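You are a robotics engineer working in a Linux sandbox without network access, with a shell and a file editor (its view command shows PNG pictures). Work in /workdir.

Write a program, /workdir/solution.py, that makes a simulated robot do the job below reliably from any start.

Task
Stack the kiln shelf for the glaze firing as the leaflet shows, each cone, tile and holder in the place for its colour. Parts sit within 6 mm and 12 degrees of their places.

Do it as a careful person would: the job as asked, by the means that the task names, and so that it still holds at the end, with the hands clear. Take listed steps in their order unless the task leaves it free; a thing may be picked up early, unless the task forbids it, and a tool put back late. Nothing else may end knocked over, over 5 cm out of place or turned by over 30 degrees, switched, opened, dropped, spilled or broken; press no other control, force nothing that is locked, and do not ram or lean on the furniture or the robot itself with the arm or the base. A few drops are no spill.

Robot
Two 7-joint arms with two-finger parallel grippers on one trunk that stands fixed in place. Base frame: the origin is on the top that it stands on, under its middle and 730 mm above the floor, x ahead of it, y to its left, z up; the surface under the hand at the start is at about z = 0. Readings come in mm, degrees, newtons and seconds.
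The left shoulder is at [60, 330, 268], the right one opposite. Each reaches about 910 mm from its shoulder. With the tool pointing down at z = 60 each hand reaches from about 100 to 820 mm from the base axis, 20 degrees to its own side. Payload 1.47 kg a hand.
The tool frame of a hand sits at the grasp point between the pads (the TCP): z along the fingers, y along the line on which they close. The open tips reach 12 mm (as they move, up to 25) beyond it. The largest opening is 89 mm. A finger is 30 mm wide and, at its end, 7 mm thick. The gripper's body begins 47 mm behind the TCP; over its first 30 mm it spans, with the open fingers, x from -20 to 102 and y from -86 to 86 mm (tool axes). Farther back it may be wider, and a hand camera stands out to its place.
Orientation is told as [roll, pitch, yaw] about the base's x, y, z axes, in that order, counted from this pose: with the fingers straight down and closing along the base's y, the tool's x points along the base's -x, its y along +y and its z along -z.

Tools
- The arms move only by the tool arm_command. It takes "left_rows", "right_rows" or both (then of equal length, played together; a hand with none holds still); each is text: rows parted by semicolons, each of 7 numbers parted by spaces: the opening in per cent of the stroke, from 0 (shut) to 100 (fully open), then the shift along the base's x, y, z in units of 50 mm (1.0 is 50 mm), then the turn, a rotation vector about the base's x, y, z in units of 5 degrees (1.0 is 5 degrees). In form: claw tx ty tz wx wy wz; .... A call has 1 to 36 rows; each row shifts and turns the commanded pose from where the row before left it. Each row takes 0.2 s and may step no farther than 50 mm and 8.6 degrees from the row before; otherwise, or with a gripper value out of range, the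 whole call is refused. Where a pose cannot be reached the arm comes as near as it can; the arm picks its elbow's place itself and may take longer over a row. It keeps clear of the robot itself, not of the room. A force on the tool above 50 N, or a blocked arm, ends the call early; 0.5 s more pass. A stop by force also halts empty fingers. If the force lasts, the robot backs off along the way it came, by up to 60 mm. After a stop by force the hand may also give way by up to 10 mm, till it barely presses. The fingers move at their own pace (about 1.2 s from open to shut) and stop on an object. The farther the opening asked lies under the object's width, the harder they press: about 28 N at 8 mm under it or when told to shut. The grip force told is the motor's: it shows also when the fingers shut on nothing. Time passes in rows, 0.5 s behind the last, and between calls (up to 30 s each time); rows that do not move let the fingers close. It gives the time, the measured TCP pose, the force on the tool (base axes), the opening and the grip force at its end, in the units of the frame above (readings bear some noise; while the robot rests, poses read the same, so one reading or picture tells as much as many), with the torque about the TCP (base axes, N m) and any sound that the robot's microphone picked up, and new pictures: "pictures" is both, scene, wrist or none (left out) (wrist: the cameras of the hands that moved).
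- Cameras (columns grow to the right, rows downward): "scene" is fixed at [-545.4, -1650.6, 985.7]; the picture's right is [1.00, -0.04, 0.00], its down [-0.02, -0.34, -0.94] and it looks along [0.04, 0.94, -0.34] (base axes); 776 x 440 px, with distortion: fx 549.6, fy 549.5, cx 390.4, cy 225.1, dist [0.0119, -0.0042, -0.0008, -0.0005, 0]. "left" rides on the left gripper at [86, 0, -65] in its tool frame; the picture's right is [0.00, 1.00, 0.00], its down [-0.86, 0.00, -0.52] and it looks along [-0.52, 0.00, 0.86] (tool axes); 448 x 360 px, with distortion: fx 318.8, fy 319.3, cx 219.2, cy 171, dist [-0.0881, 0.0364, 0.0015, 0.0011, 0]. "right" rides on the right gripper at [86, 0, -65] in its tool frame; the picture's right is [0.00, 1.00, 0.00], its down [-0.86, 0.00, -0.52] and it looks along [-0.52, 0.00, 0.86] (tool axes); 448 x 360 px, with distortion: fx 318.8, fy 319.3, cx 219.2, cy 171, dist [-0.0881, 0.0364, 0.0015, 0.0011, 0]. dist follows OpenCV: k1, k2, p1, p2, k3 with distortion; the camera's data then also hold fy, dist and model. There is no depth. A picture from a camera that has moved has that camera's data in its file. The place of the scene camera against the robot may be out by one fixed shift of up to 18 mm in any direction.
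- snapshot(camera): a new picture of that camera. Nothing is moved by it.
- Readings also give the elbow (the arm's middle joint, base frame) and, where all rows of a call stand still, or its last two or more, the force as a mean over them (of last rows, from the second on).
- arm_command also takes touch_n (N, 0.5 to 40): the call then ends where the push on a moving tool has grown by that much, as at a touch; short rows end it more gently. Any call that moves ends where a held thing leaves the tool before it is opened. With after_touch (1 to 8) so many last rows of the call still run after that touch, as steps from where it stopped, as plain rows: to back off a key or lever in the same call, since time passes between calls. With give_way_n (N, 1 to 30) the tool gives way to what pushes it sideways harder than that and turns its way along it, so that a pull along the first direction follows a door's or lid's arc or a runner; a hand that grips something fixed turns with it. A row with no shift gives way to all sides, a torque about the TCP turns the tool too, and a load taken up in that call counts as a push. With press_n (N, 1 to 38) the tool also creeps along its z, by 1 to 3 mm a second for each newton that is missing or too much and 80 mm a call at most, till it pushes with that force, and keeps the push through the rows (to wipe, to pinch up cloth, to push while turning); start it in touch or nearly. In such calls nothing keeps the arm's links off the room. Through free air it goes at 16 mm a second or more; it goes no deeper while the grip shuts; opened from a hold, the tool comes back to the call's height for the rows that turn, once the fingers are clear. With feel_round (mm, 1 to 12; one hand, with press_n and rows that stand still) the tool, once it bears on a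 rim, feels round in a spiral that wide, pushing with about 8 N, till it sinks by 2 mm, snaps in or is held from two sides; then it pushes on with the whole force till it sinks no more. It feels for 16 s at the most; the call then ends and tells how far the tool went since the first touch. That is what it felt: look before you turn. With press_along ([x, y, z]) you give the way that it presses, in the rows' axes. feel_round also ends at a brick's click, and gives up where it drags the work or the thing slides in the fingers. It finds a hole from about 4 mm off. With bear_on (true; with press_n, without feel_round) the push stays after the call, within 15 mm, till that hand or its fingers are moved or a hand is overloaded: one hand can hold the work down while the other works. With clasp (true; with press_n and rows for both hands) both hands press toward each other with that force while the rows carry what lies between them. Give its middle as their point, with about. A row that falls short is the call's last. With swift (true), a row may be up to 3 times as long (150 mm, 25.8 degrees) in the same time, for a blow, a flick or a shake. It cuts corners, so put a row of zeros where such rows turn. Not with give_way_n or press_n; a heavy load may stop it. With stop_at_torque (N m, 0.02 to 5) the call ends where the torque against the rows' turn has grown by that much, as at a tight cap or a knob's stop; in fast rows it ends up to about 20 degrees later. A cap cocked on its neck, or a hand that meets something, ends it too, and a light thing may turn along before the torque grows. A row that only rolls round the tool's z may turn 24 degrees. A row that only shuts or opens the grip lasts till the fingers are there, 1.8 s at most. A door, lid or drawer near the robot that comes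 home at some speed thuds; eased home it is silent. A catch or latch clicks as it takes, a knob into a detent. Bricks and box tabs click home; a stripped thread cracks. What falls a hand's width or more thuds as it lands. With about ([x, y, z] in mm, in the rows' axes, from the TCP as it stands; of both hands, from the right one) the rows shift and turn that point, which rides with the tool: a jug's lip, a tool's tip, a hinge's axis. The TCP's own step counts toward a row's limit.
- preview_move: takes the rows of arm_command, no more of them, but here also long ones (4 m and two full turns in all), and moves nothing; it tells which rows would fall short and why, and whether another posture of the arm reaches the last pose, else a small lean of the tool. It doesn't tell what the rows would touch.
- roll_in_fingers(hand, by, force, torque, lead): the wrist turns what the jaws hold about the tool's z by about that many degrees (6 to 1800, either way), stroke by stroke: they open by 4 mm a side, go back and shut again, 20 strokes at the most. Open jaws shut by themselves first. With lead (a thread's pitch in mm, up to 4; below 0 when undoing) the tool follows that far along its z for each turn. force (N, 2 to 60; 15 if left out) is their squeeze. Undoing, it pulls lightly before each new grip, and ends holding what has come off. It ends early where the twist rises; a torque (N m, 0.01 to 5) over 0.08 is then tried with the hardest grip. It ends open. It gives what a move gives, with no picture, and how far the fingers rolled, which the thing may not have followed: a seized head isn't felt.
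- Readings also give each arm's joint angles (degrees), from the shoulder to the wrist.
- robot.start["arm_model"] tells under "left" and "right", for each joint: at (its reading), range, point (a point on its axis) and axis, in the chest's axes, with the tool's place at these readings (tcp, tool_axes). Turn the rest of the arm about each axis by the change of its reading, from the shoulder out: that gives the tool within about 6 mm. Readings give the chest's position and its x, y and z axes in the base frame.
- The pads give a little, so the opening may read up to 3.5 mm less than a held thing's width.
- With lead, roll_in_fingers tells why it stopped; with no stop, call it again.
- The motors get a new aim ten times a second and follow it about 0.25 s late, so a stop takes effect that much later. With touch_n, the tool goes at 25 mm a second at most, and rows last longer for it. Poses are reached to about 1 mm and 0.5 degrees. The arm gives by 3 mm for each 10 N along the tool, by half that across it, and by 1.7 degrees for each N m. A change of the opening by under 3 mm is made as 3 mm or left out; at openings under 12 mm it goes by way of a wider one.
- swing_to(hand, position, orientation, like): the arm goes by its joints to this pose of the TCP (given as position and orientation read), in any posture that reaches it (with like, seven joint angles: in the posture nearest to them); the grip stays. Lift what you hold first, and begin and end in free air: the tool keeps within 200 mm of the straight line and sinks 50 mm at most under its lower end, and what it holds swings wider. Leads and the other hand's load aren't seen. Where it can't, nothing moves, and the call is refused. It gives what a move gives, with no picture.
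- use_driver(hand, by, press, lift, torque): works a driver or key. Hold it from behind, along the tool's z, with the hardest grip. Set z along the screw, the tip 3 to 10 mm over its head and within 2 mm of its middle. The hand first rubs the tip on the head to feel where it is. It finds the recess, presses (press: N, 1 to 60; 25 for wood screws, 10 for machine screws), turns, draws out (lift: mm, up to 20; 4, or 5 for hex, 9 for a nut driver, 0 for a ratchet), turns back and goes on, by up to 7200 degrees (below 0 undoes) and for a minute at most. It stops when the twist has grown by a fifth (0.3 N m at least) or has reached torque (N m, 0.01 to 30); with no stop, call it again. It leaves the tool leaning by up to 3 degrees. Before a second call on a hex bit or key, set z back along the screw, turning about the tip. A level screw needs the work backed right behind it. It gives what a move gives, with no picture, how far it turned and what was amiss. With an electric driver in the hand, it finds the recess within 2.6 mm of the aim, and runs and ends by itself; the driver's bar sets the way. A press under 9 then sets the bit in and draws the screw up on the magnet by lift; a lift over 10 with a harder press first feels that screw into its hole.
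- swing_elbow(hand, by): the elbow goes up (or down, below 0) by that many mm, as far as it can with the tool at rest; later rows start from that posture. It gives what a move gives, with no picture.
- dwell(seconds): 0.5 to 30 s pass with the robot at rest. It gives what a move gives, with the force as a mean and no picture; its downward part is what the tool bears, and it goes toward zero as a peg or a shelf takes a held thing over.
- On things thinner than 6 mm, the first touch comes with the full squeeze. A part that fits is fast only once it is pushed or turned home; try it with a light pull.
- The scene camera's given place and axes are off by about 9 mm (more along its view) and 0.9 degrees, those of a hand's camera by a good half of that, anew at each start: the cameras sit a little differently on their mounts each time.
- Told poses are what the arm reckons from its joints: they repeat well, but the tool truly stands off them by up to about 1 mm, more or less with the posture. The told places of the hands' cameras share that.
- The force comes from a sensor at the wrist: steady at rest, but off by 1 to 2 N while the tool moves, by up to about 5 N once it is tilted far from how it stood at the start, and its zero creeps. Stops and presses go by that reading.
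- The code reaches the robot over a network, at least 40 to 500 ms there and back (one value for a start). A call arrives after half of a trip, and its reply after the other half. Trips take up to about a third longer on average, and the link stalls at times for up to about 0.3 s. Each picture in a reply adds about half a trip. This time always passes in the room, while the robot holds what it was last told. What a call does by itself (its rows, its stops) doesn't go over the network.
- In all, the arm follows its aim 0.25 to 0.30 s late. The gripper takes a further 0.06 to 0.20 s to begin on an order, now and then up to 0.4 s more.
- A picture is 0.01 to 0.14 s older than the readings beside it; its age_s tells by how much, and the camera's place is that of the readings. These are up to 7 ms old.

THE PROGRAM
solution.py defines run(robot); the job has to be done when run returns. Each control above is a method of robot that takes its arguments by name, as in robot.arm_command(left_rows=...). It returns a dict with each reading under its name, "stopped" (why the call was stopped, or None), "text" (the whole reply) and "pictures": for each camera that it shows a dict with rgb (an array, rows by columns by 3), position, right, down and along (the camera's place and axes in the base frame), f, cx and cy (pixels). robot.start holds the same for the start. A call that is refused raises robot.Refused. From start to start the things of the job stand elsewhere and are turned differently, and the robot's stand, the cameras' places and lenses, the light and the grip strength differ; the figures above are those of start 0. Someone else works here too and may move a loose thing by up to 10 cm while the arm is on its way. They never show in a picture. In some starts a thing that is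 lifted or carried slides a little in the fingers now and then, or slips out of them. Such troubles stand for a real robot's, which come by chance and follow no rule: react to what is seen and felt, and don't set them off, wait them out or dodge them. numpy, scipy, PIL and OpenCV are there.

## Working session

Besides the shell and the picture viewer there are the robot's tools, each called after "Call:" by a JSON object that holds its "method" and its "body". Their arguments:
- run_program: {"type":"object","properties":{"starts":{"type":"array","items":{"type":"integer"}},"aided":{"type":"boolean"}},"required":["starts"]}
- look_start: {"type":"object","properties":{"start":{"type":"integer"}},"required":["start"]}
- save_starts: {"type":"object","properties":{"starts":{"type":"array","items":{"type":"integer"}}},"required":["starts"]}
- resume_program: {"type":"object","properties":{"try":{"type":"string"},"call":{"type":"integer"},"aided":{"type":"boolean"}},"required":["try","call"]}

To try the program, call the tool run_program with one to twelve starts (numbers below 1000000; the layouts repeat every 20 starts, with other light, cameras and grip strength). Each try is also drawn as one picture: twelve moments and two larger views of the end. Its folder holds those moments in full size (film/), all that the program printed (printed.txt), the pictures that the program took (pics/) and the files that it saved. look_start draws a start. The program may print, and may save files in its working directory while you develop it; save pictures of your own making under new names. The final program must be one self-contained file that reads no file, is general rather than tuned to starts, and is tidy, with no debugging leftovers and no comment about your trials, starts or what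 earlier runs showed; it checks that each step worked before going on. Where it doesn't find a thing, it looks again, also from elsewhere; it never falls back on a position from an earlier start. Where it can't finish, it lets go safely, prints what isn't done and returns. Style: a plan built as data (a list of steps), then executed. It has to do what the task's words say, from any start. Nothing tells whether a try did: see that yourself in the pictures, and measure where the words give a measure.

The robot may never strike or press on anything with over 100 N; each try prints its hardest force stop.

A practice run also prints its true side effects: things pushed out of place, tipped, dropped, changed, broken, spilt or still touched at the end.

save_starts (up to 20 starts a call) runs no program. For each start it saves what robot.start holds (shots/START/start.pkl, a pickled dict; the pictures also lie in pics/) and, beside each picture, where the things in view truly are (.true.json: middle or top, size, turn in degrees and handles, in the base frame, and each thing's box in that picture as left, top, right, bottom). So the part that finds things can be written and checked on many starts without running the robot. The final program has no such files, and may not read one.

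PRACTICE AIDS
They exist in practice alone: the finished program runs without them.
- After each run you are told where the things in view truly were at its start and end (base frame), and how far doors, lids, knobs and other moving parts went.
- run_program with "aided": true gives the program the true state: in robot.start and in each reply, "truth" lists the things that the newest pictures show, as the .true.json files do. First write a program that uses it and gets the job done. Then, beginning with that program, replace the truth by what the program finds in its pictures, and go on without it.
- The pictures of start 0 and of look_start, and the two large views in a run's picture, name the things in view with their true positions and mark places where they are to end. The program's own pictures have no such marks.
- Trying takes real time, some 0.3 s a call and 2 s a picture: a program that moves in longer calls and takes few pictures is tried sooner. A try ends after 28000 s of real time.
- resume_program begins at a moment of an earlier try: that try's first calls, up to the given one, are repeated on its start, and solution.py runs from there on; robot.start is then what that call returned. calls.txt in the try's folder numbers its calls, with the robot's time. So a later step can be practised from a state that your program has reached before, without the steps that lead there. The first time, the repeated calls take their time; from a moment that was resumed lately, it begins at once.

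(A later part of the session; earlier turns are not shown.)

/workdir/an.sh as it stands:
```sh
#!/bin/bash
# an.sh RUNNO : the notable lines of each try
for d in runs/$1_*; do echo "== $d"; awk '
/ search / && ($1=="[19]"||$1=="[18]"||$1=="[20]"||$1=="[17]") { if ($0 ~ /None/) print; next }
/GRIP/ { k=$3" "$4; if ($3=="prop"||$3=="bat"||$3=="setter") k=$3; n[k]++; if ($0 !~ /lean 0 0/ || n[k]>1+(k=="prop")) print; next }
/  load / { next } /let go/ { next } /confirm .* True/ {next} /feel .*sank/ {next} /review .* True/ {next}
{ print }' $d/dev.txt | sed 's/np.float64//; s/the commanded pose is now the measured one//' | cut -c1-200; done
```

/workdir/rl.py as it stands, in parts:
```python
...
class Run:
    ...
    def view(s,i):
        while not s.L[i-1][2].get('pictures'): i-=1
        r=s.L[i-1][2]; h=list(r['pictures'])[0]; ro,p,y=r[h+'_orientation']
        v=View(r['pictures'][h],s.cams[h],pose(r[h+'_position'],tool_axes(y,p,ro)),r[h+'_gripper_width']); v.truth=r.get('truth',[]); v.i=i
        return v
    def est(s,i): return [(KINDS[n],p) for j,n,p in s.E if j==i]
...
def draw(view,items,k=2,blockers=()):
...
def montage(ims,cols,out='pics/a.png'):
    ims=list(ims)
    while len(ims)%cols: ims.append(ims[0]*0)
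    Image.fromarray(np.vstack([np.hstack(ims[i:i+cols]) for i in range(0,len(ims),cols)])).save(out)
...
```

Call:
{"method": "run_program", "body": {"starts": [1000,1002,1004,1007,1009,1010,1011,1012], "aided": true}}

```text
start 1000: the program ran to its end; ended at 751 s after 262 calls; force stops 0; side effects: none; picture: runs/023_start1000/film.png
truly, at the start (base frame, mm): kiln prop middle [383.0, 340.0, 40.0], turned -96.0 degrees; kiln prop middle [380.0, 214.0, 40.0], turned -108.0 degrees; narrow kiln bat middle [463.0, 240.0, 27.0], turned -90.0 degrees; test setter middle [212.0, 205.0, 21.0], turned -86.0 degrees; pink witness cone middle [238.0, -180.0, 45.0], turned -90.0 degrees; yellow witness cone middle [238.0, -240.0, 45.0], turned -90.0 degrees; white witness cone middle [238.0, -120.0, 45.0], turned -90.0 degrees; pale blue glaze tile middle [318.0, -215.0, 42.0], turned -90.0 degrees; unfired blue phone holder middle [418.0, -162.0, 32.0], turned 14.0 degrees; pale green glaze tile middle [318.0, -145.0, 42.0], turned -90.0 degrees; unfired green phone holder middle [504.0, -27.0, 32.0], turned 104.0 degrees; marked kiln shelf middle [353.0, 25.0, 18.0], turned -90.0 degrees; kiln load ware board middle [353.0, 25.0, 11.0], turned -90.0 degrees; glaze load leaflet middle [628.0, 295.0, 133.0], turned -90.0 degrees
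truly, at the end (base frame, mm): kiln prop middle [413.0, 106.0, 52.0], turned 90.0 degrees; kiln prop middle [413.0, -54.0, 52.0], turned 90.0 degrees; narrow kiln bat middle [414.0, 25.0, 84.0], turned 90.0 degrees; test setter middle [298.0, 25.0, 33.0], turned -90.0 degrees; pink witness cone middle [298.0, 93.0, 66.0], turned -90.0 degrees; yellow witness cone middle [299.0, 63.0, 66.0], turned -89.0 degrees; white witness cone middle [299.0, 31.0, 66.0], turned -90.0 degrees; pale blue glaze tile middle [299.0, -5.0, 61.0], turned -90.0 degrees; unfired blue phone holder middle [413.0, 26.0, 44.0], turned -90.0 degrees; pale green glaze tile middle [299.0, -39.0, 61.0], turned -90.0 degrees; unfired green phone holder middle [414.0, 25.0, 109.0], turned -90.0 degrees; stout former middle [428.0, -649.0, 21.0], turned -90.0 degrees; former rest middle [428.0, -670.0, 6.0], turned -90.0 degrees; black tray middle [238.0, -725.0, 15.0], turned -90.0 degrees; glaze load leaflet middle [628.0, 295.0, 133.0], turned -90.0 degrees
[262] The shelf is stacked.
[262] cpu 29 calls 262 troubles 1

start 1002: the program ran to its end; ended at 748 s after 283 calls; force stops 0; side effects: none; picture: runs/023_start1002/film.png
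truly, at the start (base frame, mm): kiln prop middle [378.0, 195.0, 40.0], turned -139.0 degrees; kiln prop middle [386.0, 80.0, 40.0], turned -174.0 degrees; narrow kiln bat middle [463.0, 140.0, 27.0], turned -90.0 degrees; test setter middle [197.0, 132.0, 21.0], turned -76.0 degrees; pink witness cone middle [238.0, -280.0, 45.0], turned -90.0 degrees; yellow witness cone middle [238.0, -340.0, 45.0], turned -90.0 degrees; white witness cone middle [238.0, -220.0, 45.0], turned -90.0 degrees; pale blue glaze tile middle [318.0, -315.0, 42.0], turned -90.0 degrees; unfired blue phone holder middle [492.0, -259.0, 32.0], turned -103.0 degrees; pale green glaze tile middle [318.0, -245.0, 42.0], turned -90.0 degrees; unfired green phone holder middle [526.0, -112.0, 29.0], turned 100.0 degrees; marked kiln shelf middle [353.0, -75.0, 18.0], turned -90.0 degrees; kiln load ware board middle [353.0, -75.0, 11.0], turned -90.0 degrees; glaze load leaflet middle [628.0, 195.0, 133.0], turned -90.0 degrees
truly, at the end (base frame, mm): kiln prop middle [413.0, 5.0, 52.0], turned -90.0 degrees; kiln prop middle [414.0, -154.0, 52.0], turned -90.0 degrees; narrow kiln bat middle [414.0, -76.0, 84.0], turned 90.0 degrees; test setter middle [300.0, -73.0, 33.0], turned -89.0 degrees; pink witness cone middle [299.0, -5.0, 66.0], turned -89.0 degrees; yellow witness cone middle [299.0, -36.0, 66.0], turned -89.0 degrees; white witness cone middle [299.0, -68.0, 66.0], turned -90.0 degrees; pale blue glaze tile middle [301.0, -104.0, 61.0], turned -89.0 degrees; unfired blue phone holder middle [413.0, -74.0, 44.0], turned -90.0 degrees; pale green glaze tile middle [301.0, -137.0, 61.0], turned -90.0 degrees; unfired green phone holder middle [413.0, -74.0, 109.0], turned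 -90.0 degrees; stout former middle [428.0, -749.0, 21.0], turned -90.0 degrees
[283] The shelf is stacked.
[283] cpu 31 calls 283 troubles 0

start 1004: the program ran to its end; ended at 788 s after 248 calls; force stops 0; side effects: none; picture: runs/023_start1004/film.png
truly, at the start (base frame, mm): kiln prop middle [347.0, 397.0, 40.0], turned 163.0 degrees; kiln prop middle [361.0, 272.0, 40.0], turned -144.0 degrees; narrow kiln bat middle [463.0, 340.0, 27.0], turned -90.0 degrees; test setter middle [207.0, 234.0, 21.0], turned -88.0 degrees; pink witness cone middle [238.0, -80.0, 45.0], turned -90.0 degrees; yellow witness cone middle [238.0, -140.0, 45.0], turned -90.0 degrees; white witness cone middle [238.0, -20.0, 45.0], turned -90.0 degrees; unfired blue phone holder middle [428.0, -36.0, 32.0], turned -90.0 degrees; pale green glaze tile middle [318.0, -45.0, 42.0], turned -90.0 degrees; unfired green phone holder middle [395.0, -147.0, 32.0], turned 111.0 degrees; marked kiln shelf middle [353.0, 125.0, 18.0], turned -90.0 degrees; kiln load ware board middle [353.0, 125.0, 11.0], turned -90.0 degrees; glaze load leaflet middle [628.0, 395.0, 133.0], turned -90.0 degrees
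truly, at the end (base frame, mm): kiln prop middle [413.0, 206.0, 52.0], turned -90.0 degrees; kiln prop middle [414.0, 46.0, 52.0], turned 90.0 degrees; narrow kiln bat middle [413.0, 124.0, 84.0], turned -90.0 degrees; test setter middle [299.0, 126.0, 33.0], turned -90.0 degrees; pink witness cone middle [298.0, 194.0, 66.0], turned -90.0 degrees; yellow witness cone middle [299.0, 163.0, 66.0], turned -90.0 degrees; white witness cone middle [299.0, 132.0, 66.0], turned -89.0 degrees; pale blue glaze tile middle [299.0, 100.0, 61.0], turned -90.0 degrees; unfired blue phone holder middle [414.0, 126.0, 44.0], turned -90.0 degrees; pale green glaze tile middle [298.0, 62.0, 61.0], turned 90.0 degrees; unfired green phone holder middle [413.0, 127.0, 109.0], turned -90.0 degrees; stout former middle [428.0, -549.0, 21.0], turned -90.0 degrees; former rest middle [428.0, -570.0, 6.0], turned -90.0 degrees; black tray middle [238.0, -625.0, 15.0], turned -90.0 degrees; glaze load leaflet middle [628.0, 395.0, 133.0], turned -90.0 degrees
[248] The shelf is stacked.
[248] cpu 32 calls 248 troubles 0

start 1007: the program ran to its end; ended at 696 s after 261 calls; force stops 0; side effects: none; picture: runs/023_start1007/film.png
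truly, at the start (base frame, mm): kiln prop middle [373.0, 202.0, 40.0], turned -115.0 degrees; kiln prop middle [331.0, 261.0, 40.0], turned 68.0 degrees; narrow kiln bat middle [463.0, 240.0, 27.0], turned -90.0 degrees; test setter middle [253.0, 243.0, 21.0], turned -90.0 degrees; pink witness cone middle [238.0, -180.0, 45.0], turned -90.0 degrees; yellow witness cone middle [238.0, -240.0, 45.0], turned -90.0 degrees; white witness cone middle [238.0, -120.0, 45.0], turned -90.0 degrees; pale blue glaze tile middle [318.0, -215.0, 42.0], turned -90.0 degrees; unfired blue phone holder middle [428.0, -136.0, 32.0], turned -90.0 degrees; pale green glaze tile middle [318.0, -145.0, 42.0], turned -90.0 degrees; unfired green phone holder middle [509.0, -226.0, 32.0], turned -81.0 degrees; marked kiln shelf middle [353.0, 25.0, 18.0], turned -90.0 degrees; kiln load ware board middle [353.0, 25.0, 11.0], turned -90.0 degrees; glaze load leaflet middle [628.0, 295.0, 133.0], turned -90.0 degrees
truly, at the end (base frame, mm): kiln prop middle [411.0, -54.0, 52.0], turned -90.0 degrees; kiln prop middle [413.0, 106.0, 52.0], turned -90.0 degrees; narrow kiln bat middle [412.0, 25.0, 84.0], turned 90.0 degrees; test setter middle [300.0, 26.0, 33.0], turned -91.0 degrees; pink witness cone middle [301.0, 94.0, 66.0], turned -91.0 degrees; yellow witness cone middle [301.0, 63.0, 66.0], turned -91.0 degrees; white witness cone middle [300.0, 32.0, 66.0], turned -91.0 degrees; pale blue glaze tile middle [300.0, -7.0, 61.0], turned -91.0 degrees; unfired blue phone holder middle [413.0, 25.0, 44.0], turned -90.0 degrees; pale green glaze tile middle [299.0, -38.0, 61.0], turned -89.0 degrees; unfired green phone holder middle [413.0, 28.0, 109.0], turned -90.0 degrees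; stout former middle [428.0, -649.0, 21.0], turned -90.0 degrees; former rest middle [428.0, -670.0, 6.0], turned -90.0 degrees; black tray middle [238.0, -725.0, 15.0], turned -90.0 degrees; glaze load leaflet middle [628.0, 295.0, 133.0], turned -90.0 degrees
[261] The shelf is stacked.
[261] cpu 40 calls 261 troubles 0

start 1009: the program ran to its end; ended at 717 s after 246 calls; force stops 0; side effects: none; picture: runs/023_start1009/film.png
truly, at the start (base frame, mm): kiln prop middle [358.0, 170.0, 40.0], turned -90.0 degrees; kiln prop middle [370.0, 305.0, 40.0], turned -126.0 degrees; narrow kiln bat middle [463.0, 240.0, 27.0], turned -90.0 degrees; test setter middle [196.0, 195.0, 21.0], turned -154.0 degrees; pink witness cone middle [238.0, -180.0, 45.0], turned -90.0 degrees; yellow witness cone middle [238.0, -240.0, 45.0], turned -90.0 degrees; white witness cone middle [238.0, -120.0, 45.0], turned -90.0 degrees; pale blue glaze tile middle [318.0, -215.0, 42.0], turned -90.0 degrees; unfired blue phone holder middle [430.0, -128.0, 32.0], turned -84.0 degrees; pale green glaze tile middle [318.0, -145.0, 42.0], turned -90.0 degrees; unfired green phone holder middle [378.0, -304.0, 31.0], turned 145.0 degrees; marked kiln shelf middle [353.0, 25.0, 18.0], turned -90.0 degrees; kiln load ware board middle [353.0, 25.0, 11.0], turned -90.0 degrees; glaze load leaflet middle [629.0, 259.0, 133.0], turned -89.0 degrees
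truly, at the end (base frame, mm): kiln prop middle [415.0, -55.0, 52.0], turned 90.0 degrees; kiln prop middle [412.0, 104.0, 52.0], turned 90.0 degrees; narrow kiln bat middle [414.0, 24.0, 84.0], turned 90.0 degrees; test setter middle [298.0, 24.0, 33.0], turned -90.0 degrees; pink witness cone middle [297.0, 91.0, 66.0], turned -90.0 degrees; yellow witness cone middle [298.0, 60.0, 66.0], turned -90.0 degrees; white witness cone middle [297.0, 29.0, 66.0], turned -90.0 degrees; pale blue glaze tile middle [298.0, -7.0, 61.0], turned -90.0 degrees; unfired blue phone holder middle [412.0, 26.0, 44.0], turned -90.0 degrees; pale green glaze tile middle [298.0, -40.0, 61.0], turned -90.0 degrees; unfired green phone holder middle [412.0, 27.0, 109.0], turned -90.0 degrees; stout former middle [428.0, -649.0, 21.0], turned -90.0 degrees; former rest middle [428.0, -670.0, 6.0], turned -90.0 degrees; black tray middle [238.0, -725.0, 15.0], turned -90.0 degrees; glaze load leaflet middle [629.0, 259.0, 133.0], turned -89.0 degrees
[246] The shelf is stacked.
[246] cpu 38 calls 246 troubles 0

start 1010: the program ran to its end; ended at 1219 s after 438 calls; force stops 0; side effects: none; picture: runs/023_start1010/film.png
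truly, at the start (base frame, mm): kiln prop middle [361.0, 232.0, 40.0], turned 149.0 degrees; kiln prop middle [382.0, 306.0, 40.0], turned 133.0 degrees; narrow kiln bat middle [463.0, 240.0, 27.0], turned -90.0 degrees; test setter middle [220.0, 211.0, 21.0], turned -47.0 degrees; pink witness cone middle [238.0, -180.0, 45.0], turned -90.0 degrees; yellow witness cone middle [238.0, -240.0, 45.0], turned -90.0 degrees; white witness cone middle [238.0, -120.0, 45.0], turned -90.0 degrees; pale blue glaze tile middle [318.0, -215.0, 42.0], turned -90.0 degrees; unfired blue phone holder middle [415.0, -139.0, 32.0], turned 89.0 degrees; pale green glaze tile middle [318.0, -145.0, 42.0], turned -90.0 degrees; unfired green phone holder middle [351.0, -286.0, 32.0], turned 88.0 degrees; glaze load leaflet middle [630.0, 279.0, 133.0], turned -90.0 degrees; marked kiln shelf middle [353.0, 25.0, 18.0], turned -90.0 degrees; kiln load ware board middle [353.0, 25.0, 11.0], turned -90.0 degrees
truly, at the end (base frame, mm): kiln prop middle [413.0, -55.0, 52.0], turned 90.0 degrees; kiln prop middle [413.0, 105.0, 52.0], turned 90.0 degrees; narrow kiln bat middle [412.0, 24.0, 84.0], turned 90.0 degrees; test setter middle [294.0, 25.0, 33.0], turned -91.0 degrees; pink witness cone middle [295.0, 93.0, 66.0], turned -91.0 degrees; yellow witness cone middle [295.0, 61.0, 66.0], turned -91.0 degrees; white witness cone middle [294.0, 31.0, 66.0], turned -91.0 degrees; pale blue glaze tile middle [294.0, -5.0, 61.0], turned -91.0 degrees; unfired blue phone holder middle [413.0, 26.0, 44.0], turned -90.0 degrees; pale green glaze tile middle [293.0, -39.0, 61.0], turned -91.0 degrees; unfired green phone holder middle [413.0, 26.0, 109.0], turned -90.0 degrees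; stout former middle [428.0, -649.0, 21.0], turned -90.0 degrees; former rest middle [428.0, -670.0, 6.0], turned -90.0 degrees; black tray middle [238.0, -725.0, 15.0], turned -90.0 degrees; glaze load leaflet middle [630.0, 279.0, 133.0], turned -90.0 degrees
[438] The shelf is stacked.
[438] cpu 48 calls 438 troubles 2

start 1011: the program ran to its end; ended at 655 s after 240 calls; force stops 0; side effects: none; picture: runs/023_start1011/film.png
truly, at the start (base frame, mm): kiln prop middle [327.0, 134.0, 40.0], turned 23.0 degrees; kiln prop middle [328.0, 261.0, 40.0], turned -96.0 degrees; narrow kiln bat middle [463.0, 190.0, 27.0], turned -90.0 degrees; test setter middle [253.0, 193.0, 21.0], turned -90.0 degrees; pink witness cone middle [238.0, -230.0, 45.0], turned -90.0 degrees; yellow witness cone middle [238.0, -290.0, 45.0], turned -90.0 degrees; white witness cone middle [238.0, -170.0, 45.0], turned -90.0 degrees; pale blue glaze tile middle [318.0, -265.0, 42.0], turned -90.0 degrees; unfired blue phone holder middle [428.0, -186.0, 32.0], turned -90.0 degrees; pale green glaze tile middle [318.0, -195.0, 42.0], turned -90.0 degrees; unfired green phone holder middle [486.0, -283.0, 32.0], turned 100.0 degrees; marked kiln shelf middle [353.0, -25.0, 18.0], turned -90.0 degrees; kiln load ware board middle [353.0, -25.0, 11.0], turned -90.0 degrees; glaze load leaflet middle [628.0, 245.0, 133.0], turned -90.0 degrees; stout former middle [428.0, -699.0, 21.0], turned -90.0 degrees
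truly, at the end (base frame, mm): kiln prop middle [414.0, -105.0, 52.0], turned -90.0 degrees; kiln prop middle [413.0, 56.0, 52.0], turned -90.0 degrees; narrow kiln bat middle [413.0, -24.0, 84.0], turned 90.0 degrees; test setter middle [297.0, -25.0, 33.0], turned -90.0 degrees; pink witness cone middle [297.0, 44.0, 66.0], turned -90.0 degrees; yellow witness cone middle [297.0, 12.0, 66.0], turned -90.0 degrees; white witness cone middle [298.0, -18.0, 66.0], turned -90.0 degrees; pale blue glaze tile middle [298.0, -55.0, 61.0], turned -90.0 degrees; unfired blue phone holder middle [413.0, -23.0, 44.0], turned -90.0 degrees; pale green glaze tile middle [298.0, -89.0, 61.0], turned -90.0 degrees; unfired green phone holder middle [413.0, -24.0, 109.0], turned -90.0 degrees; stout former middle [428.0, -699.0, 21.0], turned -90.0 degrees; former rest middle [428.0, -720.0, 6.0], turned -90.0 degrees
[240] The shelf is stacked.
[240] cpu 28 calls 240 troubles 0

start 1012: the program ran to its end; ended at 1308 s after 443 calls; force stops 0; side effects: none; picture: runs/023_start1012/film.png
truly, at the start (base frame, mm): kiln prop middle [358.0, 368.0, 40.0], turned -52.0 degrees; kiln prop middle [369.0, 265.0, 40.0], turned -54.0 degrees; narrow kiln bat middle [463.0, 290.0, 27.0], turned -90.0 degrees; test setter middle [218.0, 287.0, 21.0], turned 136.0 degrees; pink witness cone middle [238.0, -130.0, 45.0], turned -90.0 degrees; yellow witness cone middle [238.0, -190.0, 45.0], turned -90.0 degrees; white witness cone middle [238.0, -70.0, 45.0], turned -90.0 degrees; unfired blue phone holder middle [410.0, -137.0, 32.0], turned 20.0 degrees; pale green glaze tile middle [318.0, -95.0, 42.0], turned -90.0 degrees; unfired green phone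 holder middle [504.0, -231.0, 32.0], turned 179.0 degrees; marked kiln shelf middle [353.0, 75.0, 18.0], turned -90.0 degrees; kiln load ware board middle [353.0, 75.0, 11.0], turned -90.0 degrees; stout former middle [428.0, -599.0, 21.0], turned -90.0 degrees; glaze load leaflet middle [628.0, 345.0, 133.0], turned -90.0 degrees; former rest middle [428.0, -620.0, 6.0], turned -90.0 degrees
truly, at the end (base frame, mm): kiln prop middle [412.0, 155.0, 52.0], turned 89.0 degrees; kiln prop middle [412.0, -5.0, 52.0], turned -90.0 degrees; narrow kiln bat middle [412.0, 73.0, 84.0], turned 90.0 degrees; test setter middle [298.0, 74.0, 33.0], turned -90.0 degrees; pink witness cone middle [298.0, 142.0, 66.0], turned -90.0 degrees; yellow witness cone middle [298.0, 111.0, 66.0], turned -90.0 degrees; white witness cone middle [299.0, 80.0, 66.0], turned -89.0 degrees; pale blue glaze tile middle [299.0, 45.0, 61.0], turned -90.0 degrees; unfired blue phone holder middle [413.0, 75.0, 44.0], turned -89.0 degrees; pale green glaze tile middle [299.0, 10.0, 61.0], turned -90.0 degrees; unfired green phone holder middle [414.0, 76.0, 109.0], turned -90.0 degrees; stout former middle [428.0, -599.0, 21.0], turned -90.0 degrees; former rest middle [428.0, -620.0, 6.0], turned -90.0 degrees; black tray middle [238.0, -675.0, 15.0], turned -90.0 degrees; glaze load leaflet middle [628.0, 345.0, 133.0], turned -90.0 degrees
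[443] The shelf is stacked.
[443] cpu 59 calls 443 troubles 0
```

```bash
cd /workdir && ./an.sh 023
```

```text
== runs/023_start1000
[128] Trouble: the setter is not between the fingers
[138] search setter ((0.82), [213.0, 205.0, 21.0], 4, 0) err [ 1.3 -0.5 -0. ] -0.1 tilt 0/0
[141] GRIP setter right w 45 yaw -86 -90 lean 15 15 to [299.  25.  24.] open 65.0 65.0 cost 4.8 cpu 19
[262] The shelf is stacked.
[262] cpu 29 calls 262 troubles 1
== runs/023_start1002
[97] GRIP green holder right w 60 yaw 101 -90 lean -17 0 to [414. -75.  89.] open 80.0 80.0 cost 4.2 cpu 16
[157] GRIP green holder right w 60 yaw -91 -90 lean 0 0 to [ 428. -265.   12.] open 80.0 80.0 cost 0.4 cpu 21
[183] GRIP green holder right w 60 yaw -90 -90 lean 0 0 to [414. -75.  89.] open 80.0 80.0 cost 0.4 cpu 23
[233]   feel ['the right tool went since the first touch: [-0.3, -0.7, 0.0]'] None
[283] The shelf is stacked.
[283] cpu 31 calls 283 troubles 0
== runs/023_start1004
[115] GRIP setter left w 45 yaw -88 -90 lean 15 15 to [298. 126.  24.] open 65.0 65.0 cost 7.0 cpu 17
[223]   feel ['the right tool went since the first touch: [-0.4, 0.2, 0.0]'] None
[227]   review blue tile False 0.11 err [-0.5 -5.3 -0. ] 0.2 tilt 0/8
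[237] search blue tile ((0.7), [299.0, 100.0, 61.0], -179, 8) err [-0.1 -0.  -0.1] 0.5 tilt 8/8
[248] The shelf is stacked.
[248] cpu 32 calls 248 troubles 0
== runs/023_start1007
[92]   SLID 0.95 w 58.0 [0.9 0.1 8.3] -0.6 err [ 0.  -0.4 -1.6] -0.3 tilt 0/0
[92]   carry interrupted
[247]   feel ['the right tool went since the first touch: [-0.3, 0.1, 0.0]'] None
[261] The shelf is stacked.
[261] cpu 40 calls 261 troubles 0
== runs/023_start1009
[91]   SLID 0.94 w 58.0 [-0.7  0.7  4.8] 0.3 err [-1.1 -0.8 -2.1] -0.3 tilt 1/0
[91]   carry interrupted
[104] GRIP green holder right w 60 yaw 144 -90 lean -18 0 to [413.  25.  89.] open 80.0 80.0 cost 3.5 cpu 25
[124] GRIP setter left w 45 yaw 26 90 lean 15 15 to [298.  25.  24.] open 65.0 65.0 cost 5.6 cpu 27
[209]   SLID 0.72 w 6.0 [-5.8 -0.2 10.6] 1.5 err [-5.7  1.5 -6.8] -0.3 tilt 1/1
[209]   carry interrupted
[246] The shelf is stacked.
[246] cpu 38 calls 246 troubles 0
== runs/023_start1010
[125] Trouble: the setter is not between the fingers
[135] search setter ((0.79), [220.0, 211.0, 21.0], 43, 0) err [ 0.1 -0.2 -0. ] 0.3 tilt 0/0
[140] GRIP setter right w 45 yaw -47 -90 lean 30 30 to [298.  25.  24.] open 65.0 65.0 cost 8.5 cpu 19
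[229]   SLID 0.72 w 6.0 [ 6.6 -0.1  2.3] 2.4 err [ 9.1  0.1 -2.1] -0.0 tilt 3/0
[229]   carry interrupted
[234]   feel ['the right tool went since the first touch: [0.2, 0.6, -0.3]'] None
[238]   feel ['the right tool went since the first touch: [-0.4, 0.7, -0.2]'] None
[242]   feel ['the right tool went since the first touch: [1.1, 0.1, -1.2]'] None
[246]   feel ['the right tool went since the first touch: [-0.2, 0.8, -0.2]'] None
[247] Trouble: the blue tile does not go into its socket
[262] search blue tile ((0.8), [293.0, 203.0, 42.0], 1, 0) err [-0.1 -0.2  0. ] -0.3 tilt 0/0
[264] GRIP yellow cone left w 15 yaw 89 90 lean 0 0 to [399. 227.  12.] open 35.0 35.0 cost 1.8 cpu 33
[282] GRIP pink cone left w 15 yaw 89 90 lean 0 0 to [303. 299.  12.] open 35.0 35.0 cost 1.8 cpu 35
[310] GRIP white cone right w 15 yaw -93 -90 lean 0 0 to [ 427. -165.   12.] open 35.0 35.0 cost 1.8 cpu 38
[337] GRIP yellow cone left w 15 yaw 90 89 lean 0 0 to [294.  61.  33.] open 35.0 35.0 cost 1.8 cpu 40
[356] GRIP pink cone left w 15 yaw 90 89 lean 0 0 to [295.  93.  33.] open 35.0 35.0 cost 1.8 cpu 41
[374] GRIP white cone right w 15 yaw -90 -91 lean 0 0 to [294.  31.  33.] open 35.0 35.0 cost 1.8 cpu 43
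[393] GRIP blue tile left w 6 yaw -179 179 lean 0 0 to [293.  -6.  31.] open 26.0 14.0 cost 0.4 cpu 44
[438] The shelf is stacked.
[438] cpu 48 calls 438 troubles 2
== runs/023_start1011
[88]   SLID 0.97 w 58.0 [0.4 0.7 5.3] 0.3 err [-0.6 -0.6 -1.7] -0.3 tilt 1/1
[88]   carry interrupted
[240] The shelf is stacked.
[240] cpu 28 calls 240 troubles 0
== runs/023_start1012
[119] GRIP setter left w 45 yaw 136 -90 lean -15 -15 to [298.  74.  24.] open 65.0 65.0 cost 8.5 cpu 24
[125]   SLID 0.94 w 44.8 [-2.6  0.2  1.2] 5.2 err [-0.3 -0.7  0. ] 0.3 tilt 6/6
[128]   carry interrupted
[131]   carry interrupted
[134]   carry interrupted
[161]   feel ['the right tool went since the first touch: [0.4, -0.2, -0.1]'] None
[181]   feel ['the left tool went since the first touch: [0.4, 0.5, -0.1]'] None
[217]   SLID 0.69 w 5.9 [ 5.6  0.1 -2.9] 6.1 err [-9.1  0.3  2.5] 0.1 tilt 6/0
[217]   carry interrupted
[222]   feel ['the right tool went since the first touch: [-1.4, 2.1, -1.1]'] None
[232] GRIP yellow cone left w 15 yaw 89 90 lean 0 0 to [307. 248.  12.] open 35.0 35.0 cost 1.8 cpu 38
[249] GRIP pink cone left w 15 yaw 88 90 lean 0 0 to [403. 280.  12.] open 35.0 35.0 cost 1.8 cpu 41
[266] GRIP white cone right w 15 yaw -93 -90 lean 0 0 to [ 427. -116.   12.] open 35.0 35.0 cost 1.8 cpu 43
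[294] GRIP blue tile right w 6 yaw -1 180 lean 0 0 to [ 379. -204.   12.] open 26.0 26.0 cost 0.4 cpu 48
[302]   SLID 0.68 w 5.9 [ 4.7 -0.1 -0.7] 10.2 err [-7.7  5.6  1.4] -0.1 tilt 10/0
[302]   carry interrupted
[310]   SLID 0.68 w 5.9 [3.1 1.1 2.1] 10.7 err [ 7.6 -1.3 -1.8] 0.2 tilt 1/9
[314]   confirm blue tile False 0.26 err [13.3 -1.4  0.2] 0.0 tilt 0/0
[324] search blue tile ((0.86), [364.0, -203.0, 42.0], 0, 0) err [-0.6 -0.6 -0. ] 0.5 tilt 0/0
[326] GRIP setter right w 45 yaw -91 -90 lean 0 0 to [298.  74.  24.] open 59.0 65.0 cost 0.7 cpu 51
[343] GRIP yellow cone left w 15 yaw 90 90 lean 0 0 to [299. 111.  33.] open 35.0 35.0 cost 1.8 cpu 52
[361] GRIP pink cone left w 15 yaw 90 90 lean 0 0 to [298. 141.  33.] open 35.0 35.0 cost 1.8 cpu 53
[380] GRIP white cone right w 15 yaw -90 -90 lean 0 0 to [299.  79.  33.] open 35.0 35.0 cost 1.8 cpu 54
[399] GRIP blue tile right w 6 yaw -180 -180 lean 0 0 to [298.  44.  31.] open 26.0 14.0 cost 0.4 cpu 56
[443] The shelf is stacked.
[443] cpu 59 calls 443 troubles 0
```

View /workdir/runs/023_start1010/film.png

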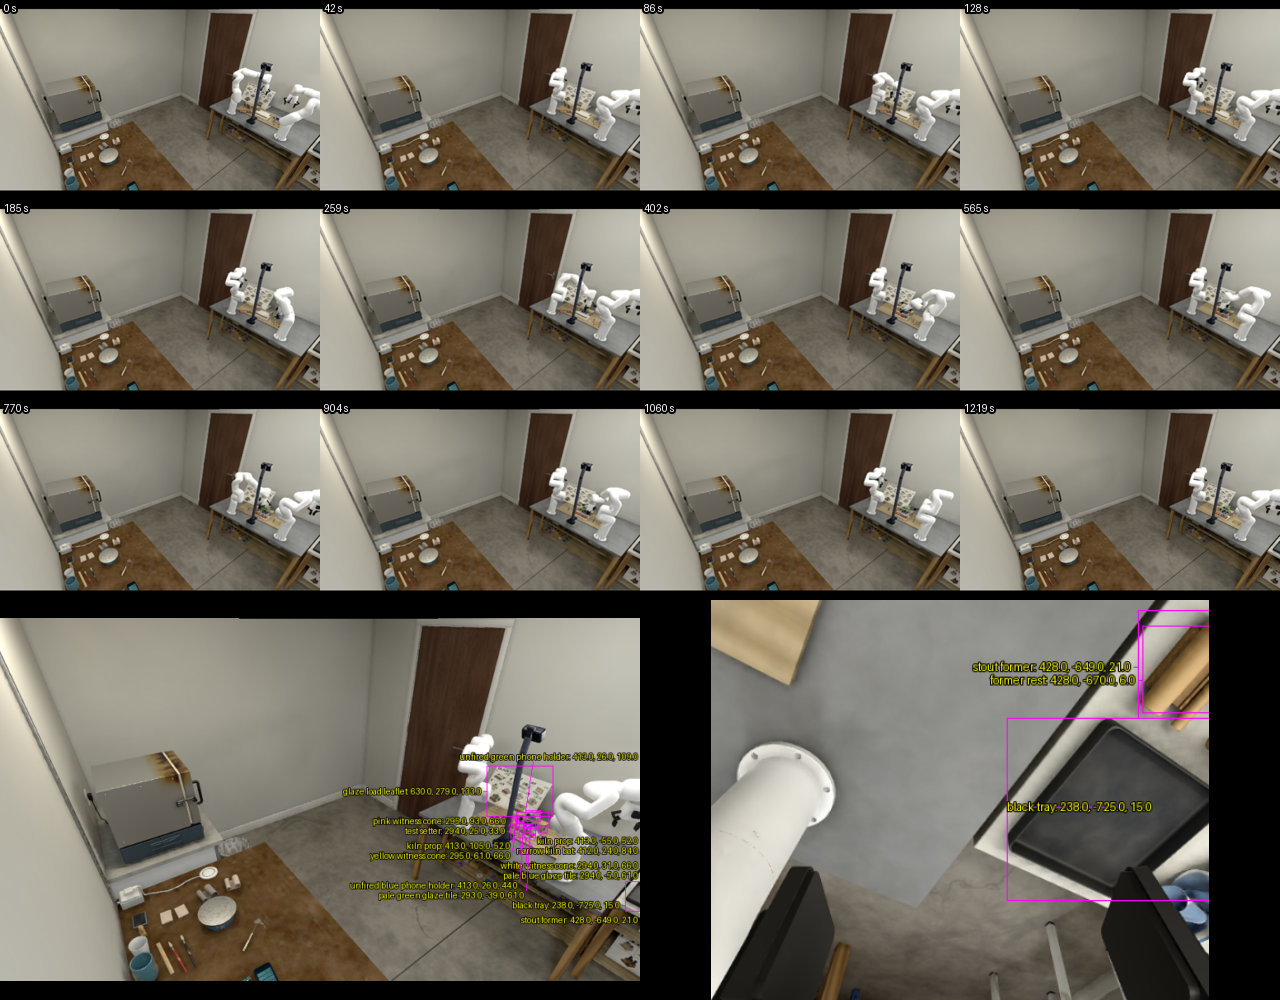

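```bash
cd /workdir && sed -n '/^\[22[2-9]\]/p;/^\[23[0-4]\]/p' runs/023_start1010/dev.txt; sed -n '/^\[21[0-9]\]/p;/^\[22[0-4]\]/p' runs/023_start1012/dev.txt;  sed -n '/^\[20[3-9]\]/p;/^\[21[0-9]\]/p' runs/023_start1009/dev.txt; python - <<'E'
from rl import *
ims=[]
for R,cs in (('023_start1010',(226,228,229)),('023_start1012',(214,216,217)),('023_start1009',(206,208,209))):
    R=Run(R)
    for c in cs:
        v=R.view(c); it=[(k.shaded,p) for k,p in R.est(v.i)]
        ims.append(draw(v,it,3)[330:1080,420:900])
montage(ims,5)
E
```

```text
[225]   load 0.56 w 6.0 [-1.1  0.5  0.5] -0.1 err [ 0.3 -1.  -0. ] -0.1 tilt 0/0
[227]   load 0.5 w 6.0 [-0.5  0.6  0.5] -0.1 err [ 0.3 -0.6 -0.6] -0.1 tilt 0/0
[228]   load 0.61 w 6.0 [-0.8  0.3  0.5] -0.2 err [ 0.9 -0.7  0. ] -0.1 tilt 0/0
[229]   SLID 0.72 w 6.0 [ 6.6 -0.1  2.3] 2.4 err [ 9.1  0.1 -2.1] -0.0 tilt 3/0
[229]   carry interrupted
[231]   load 0.67 w 6.0 [ 6.6 -0.1  2.2] 2.5 err [ 9.4 -0.7 -2.6] 0.0 tilt 0/3
[231]   load 0.67 w 6.0 [ 6.6 -0.1  2.2] 2.5 err [ 9.4 -0.7 -2.6] 0.0 tilt 0/3
[232]   load 0.69 w 6.0 [ 6.5 -0.   2.2] 2.5 err [ 8.8 -0.8 -2.2] -0.0 tilt 0/3
[234]   feel ['the right tool went since the first touch: [0.2, 0.6, -0.3]'] None
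[211]   load 0.76 w 5.9 [ 0.1  0.9 -0.3] -0.6 err [-0.1 -0.5  0.4] -0.3 tilt 1/0
[213]   load 0.73 w 5.9 [-0.1  0.6 -0.3] -0.6 err [ 0.4 -0.4 -0.1] -0.1 tilt 1/0
[214]   load 0.72 w 5.9 [-0.1  0.3 -0.3] -0.7 err [-0.1 -1.   0.3] -0.3 tilt 1/0
[215]   load 0.68 w 5.9 [-0.2  0.1 -0.3] -0.6 err [-0.1 -1.1 -0.6] 0.4 tilt 0/0
[216]   load 0.63 w 5.9 [-0.2 -0.3 -0.3] -0.1 err [-0.3 -0.8  0.1] 0.4 tilt 0/0
[217]   SLID 0.69 w 5.9 [ 5.6  0.1 -2.9] 6.1 err [-9.1  0.3  2.5] 0.1 tilt 6/0
[217]   carry interrupted
[219]   load 0.64 w 5.9 [ 5.  0. -3.] 6.5 err [-8.4  0.5  1.8] 0.4 tilt 1/6
[219]   load 0.64 w 5.9 [ 5.  0. -3.] 6.5 err [-8.4  0.5  1.8] 0.4 tilt 1/6
[220]   load 0.71 w 5.9 [ 5.   0.2 -3. ] 6.5 err [-8.3  0.1  1.6] 0.4 tilt 0/7
[222]   feel ['the right tool went since the first touch: [-1.4, 2.1, -1.1]'] None
[223]   load 0.84 w 5.9 [ 5.2  0.5 -3. ] 6.5 err [-8.7  0.5  1.3] 0.1 tilt 0/7
[224]   load 0.73 w 5.9 [ 4.9  0.  -2.9] 6.4 err [-8.5  0.3  1.5] 0.2 tilt 0/6
[207]   load 0.65 w 6.0 [-0.4  0.2 -0.1] -0.2 err [ 0.1  0.7 -0.4] -0.5 tilt 1/0
[209]   SLID 0.72 w 6.0 [-5.8 -0.2 10.6] 1.5 err [-5.7  1.5 -6.8] -0.3 tilt 1/1
[209]   carry interrupted
[211]   load 0.73 w 6.0 [-5.9 -0.2 10.6] 1.4 err [-5.4  1.4 -6.9] 0.2 tilt 1/1
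[212]   load 0.69 w 6.0 [-5.9 -0.4 10.7] 1.6 err [-5.   0.5 -6.7] 0.2 tilt 0/2
[212]   load 0.69 w 6.0 [-5.9 -0.4 10.7] 1.6 err [-5.   0.5 -6.7] 0.2 tilt 0/2
[213]   load 0.73 w 6.0 [-5.9 -0.2 10.6] 1.5 err [-4.4  0.5 -7. ] 0.2 tilt 0/2
[215]   feel ['the right tool went since the first touch: [-4.8, -2.4, -10.9]'] stopped in row 1 (right hand): it sank and bears again, or is held from two sides; the commanded pose is now the measured one
[215]   let go [-4.4 -1.7 -6.5]
[219]   confirm blue tile True 0.68 err [-0.2  0.7 -0.3] -0.1 tilt 0/0
[219]   load shelf 0.76 err [-0.5  0.1  0. ] -0.0 tilt 0/0
```

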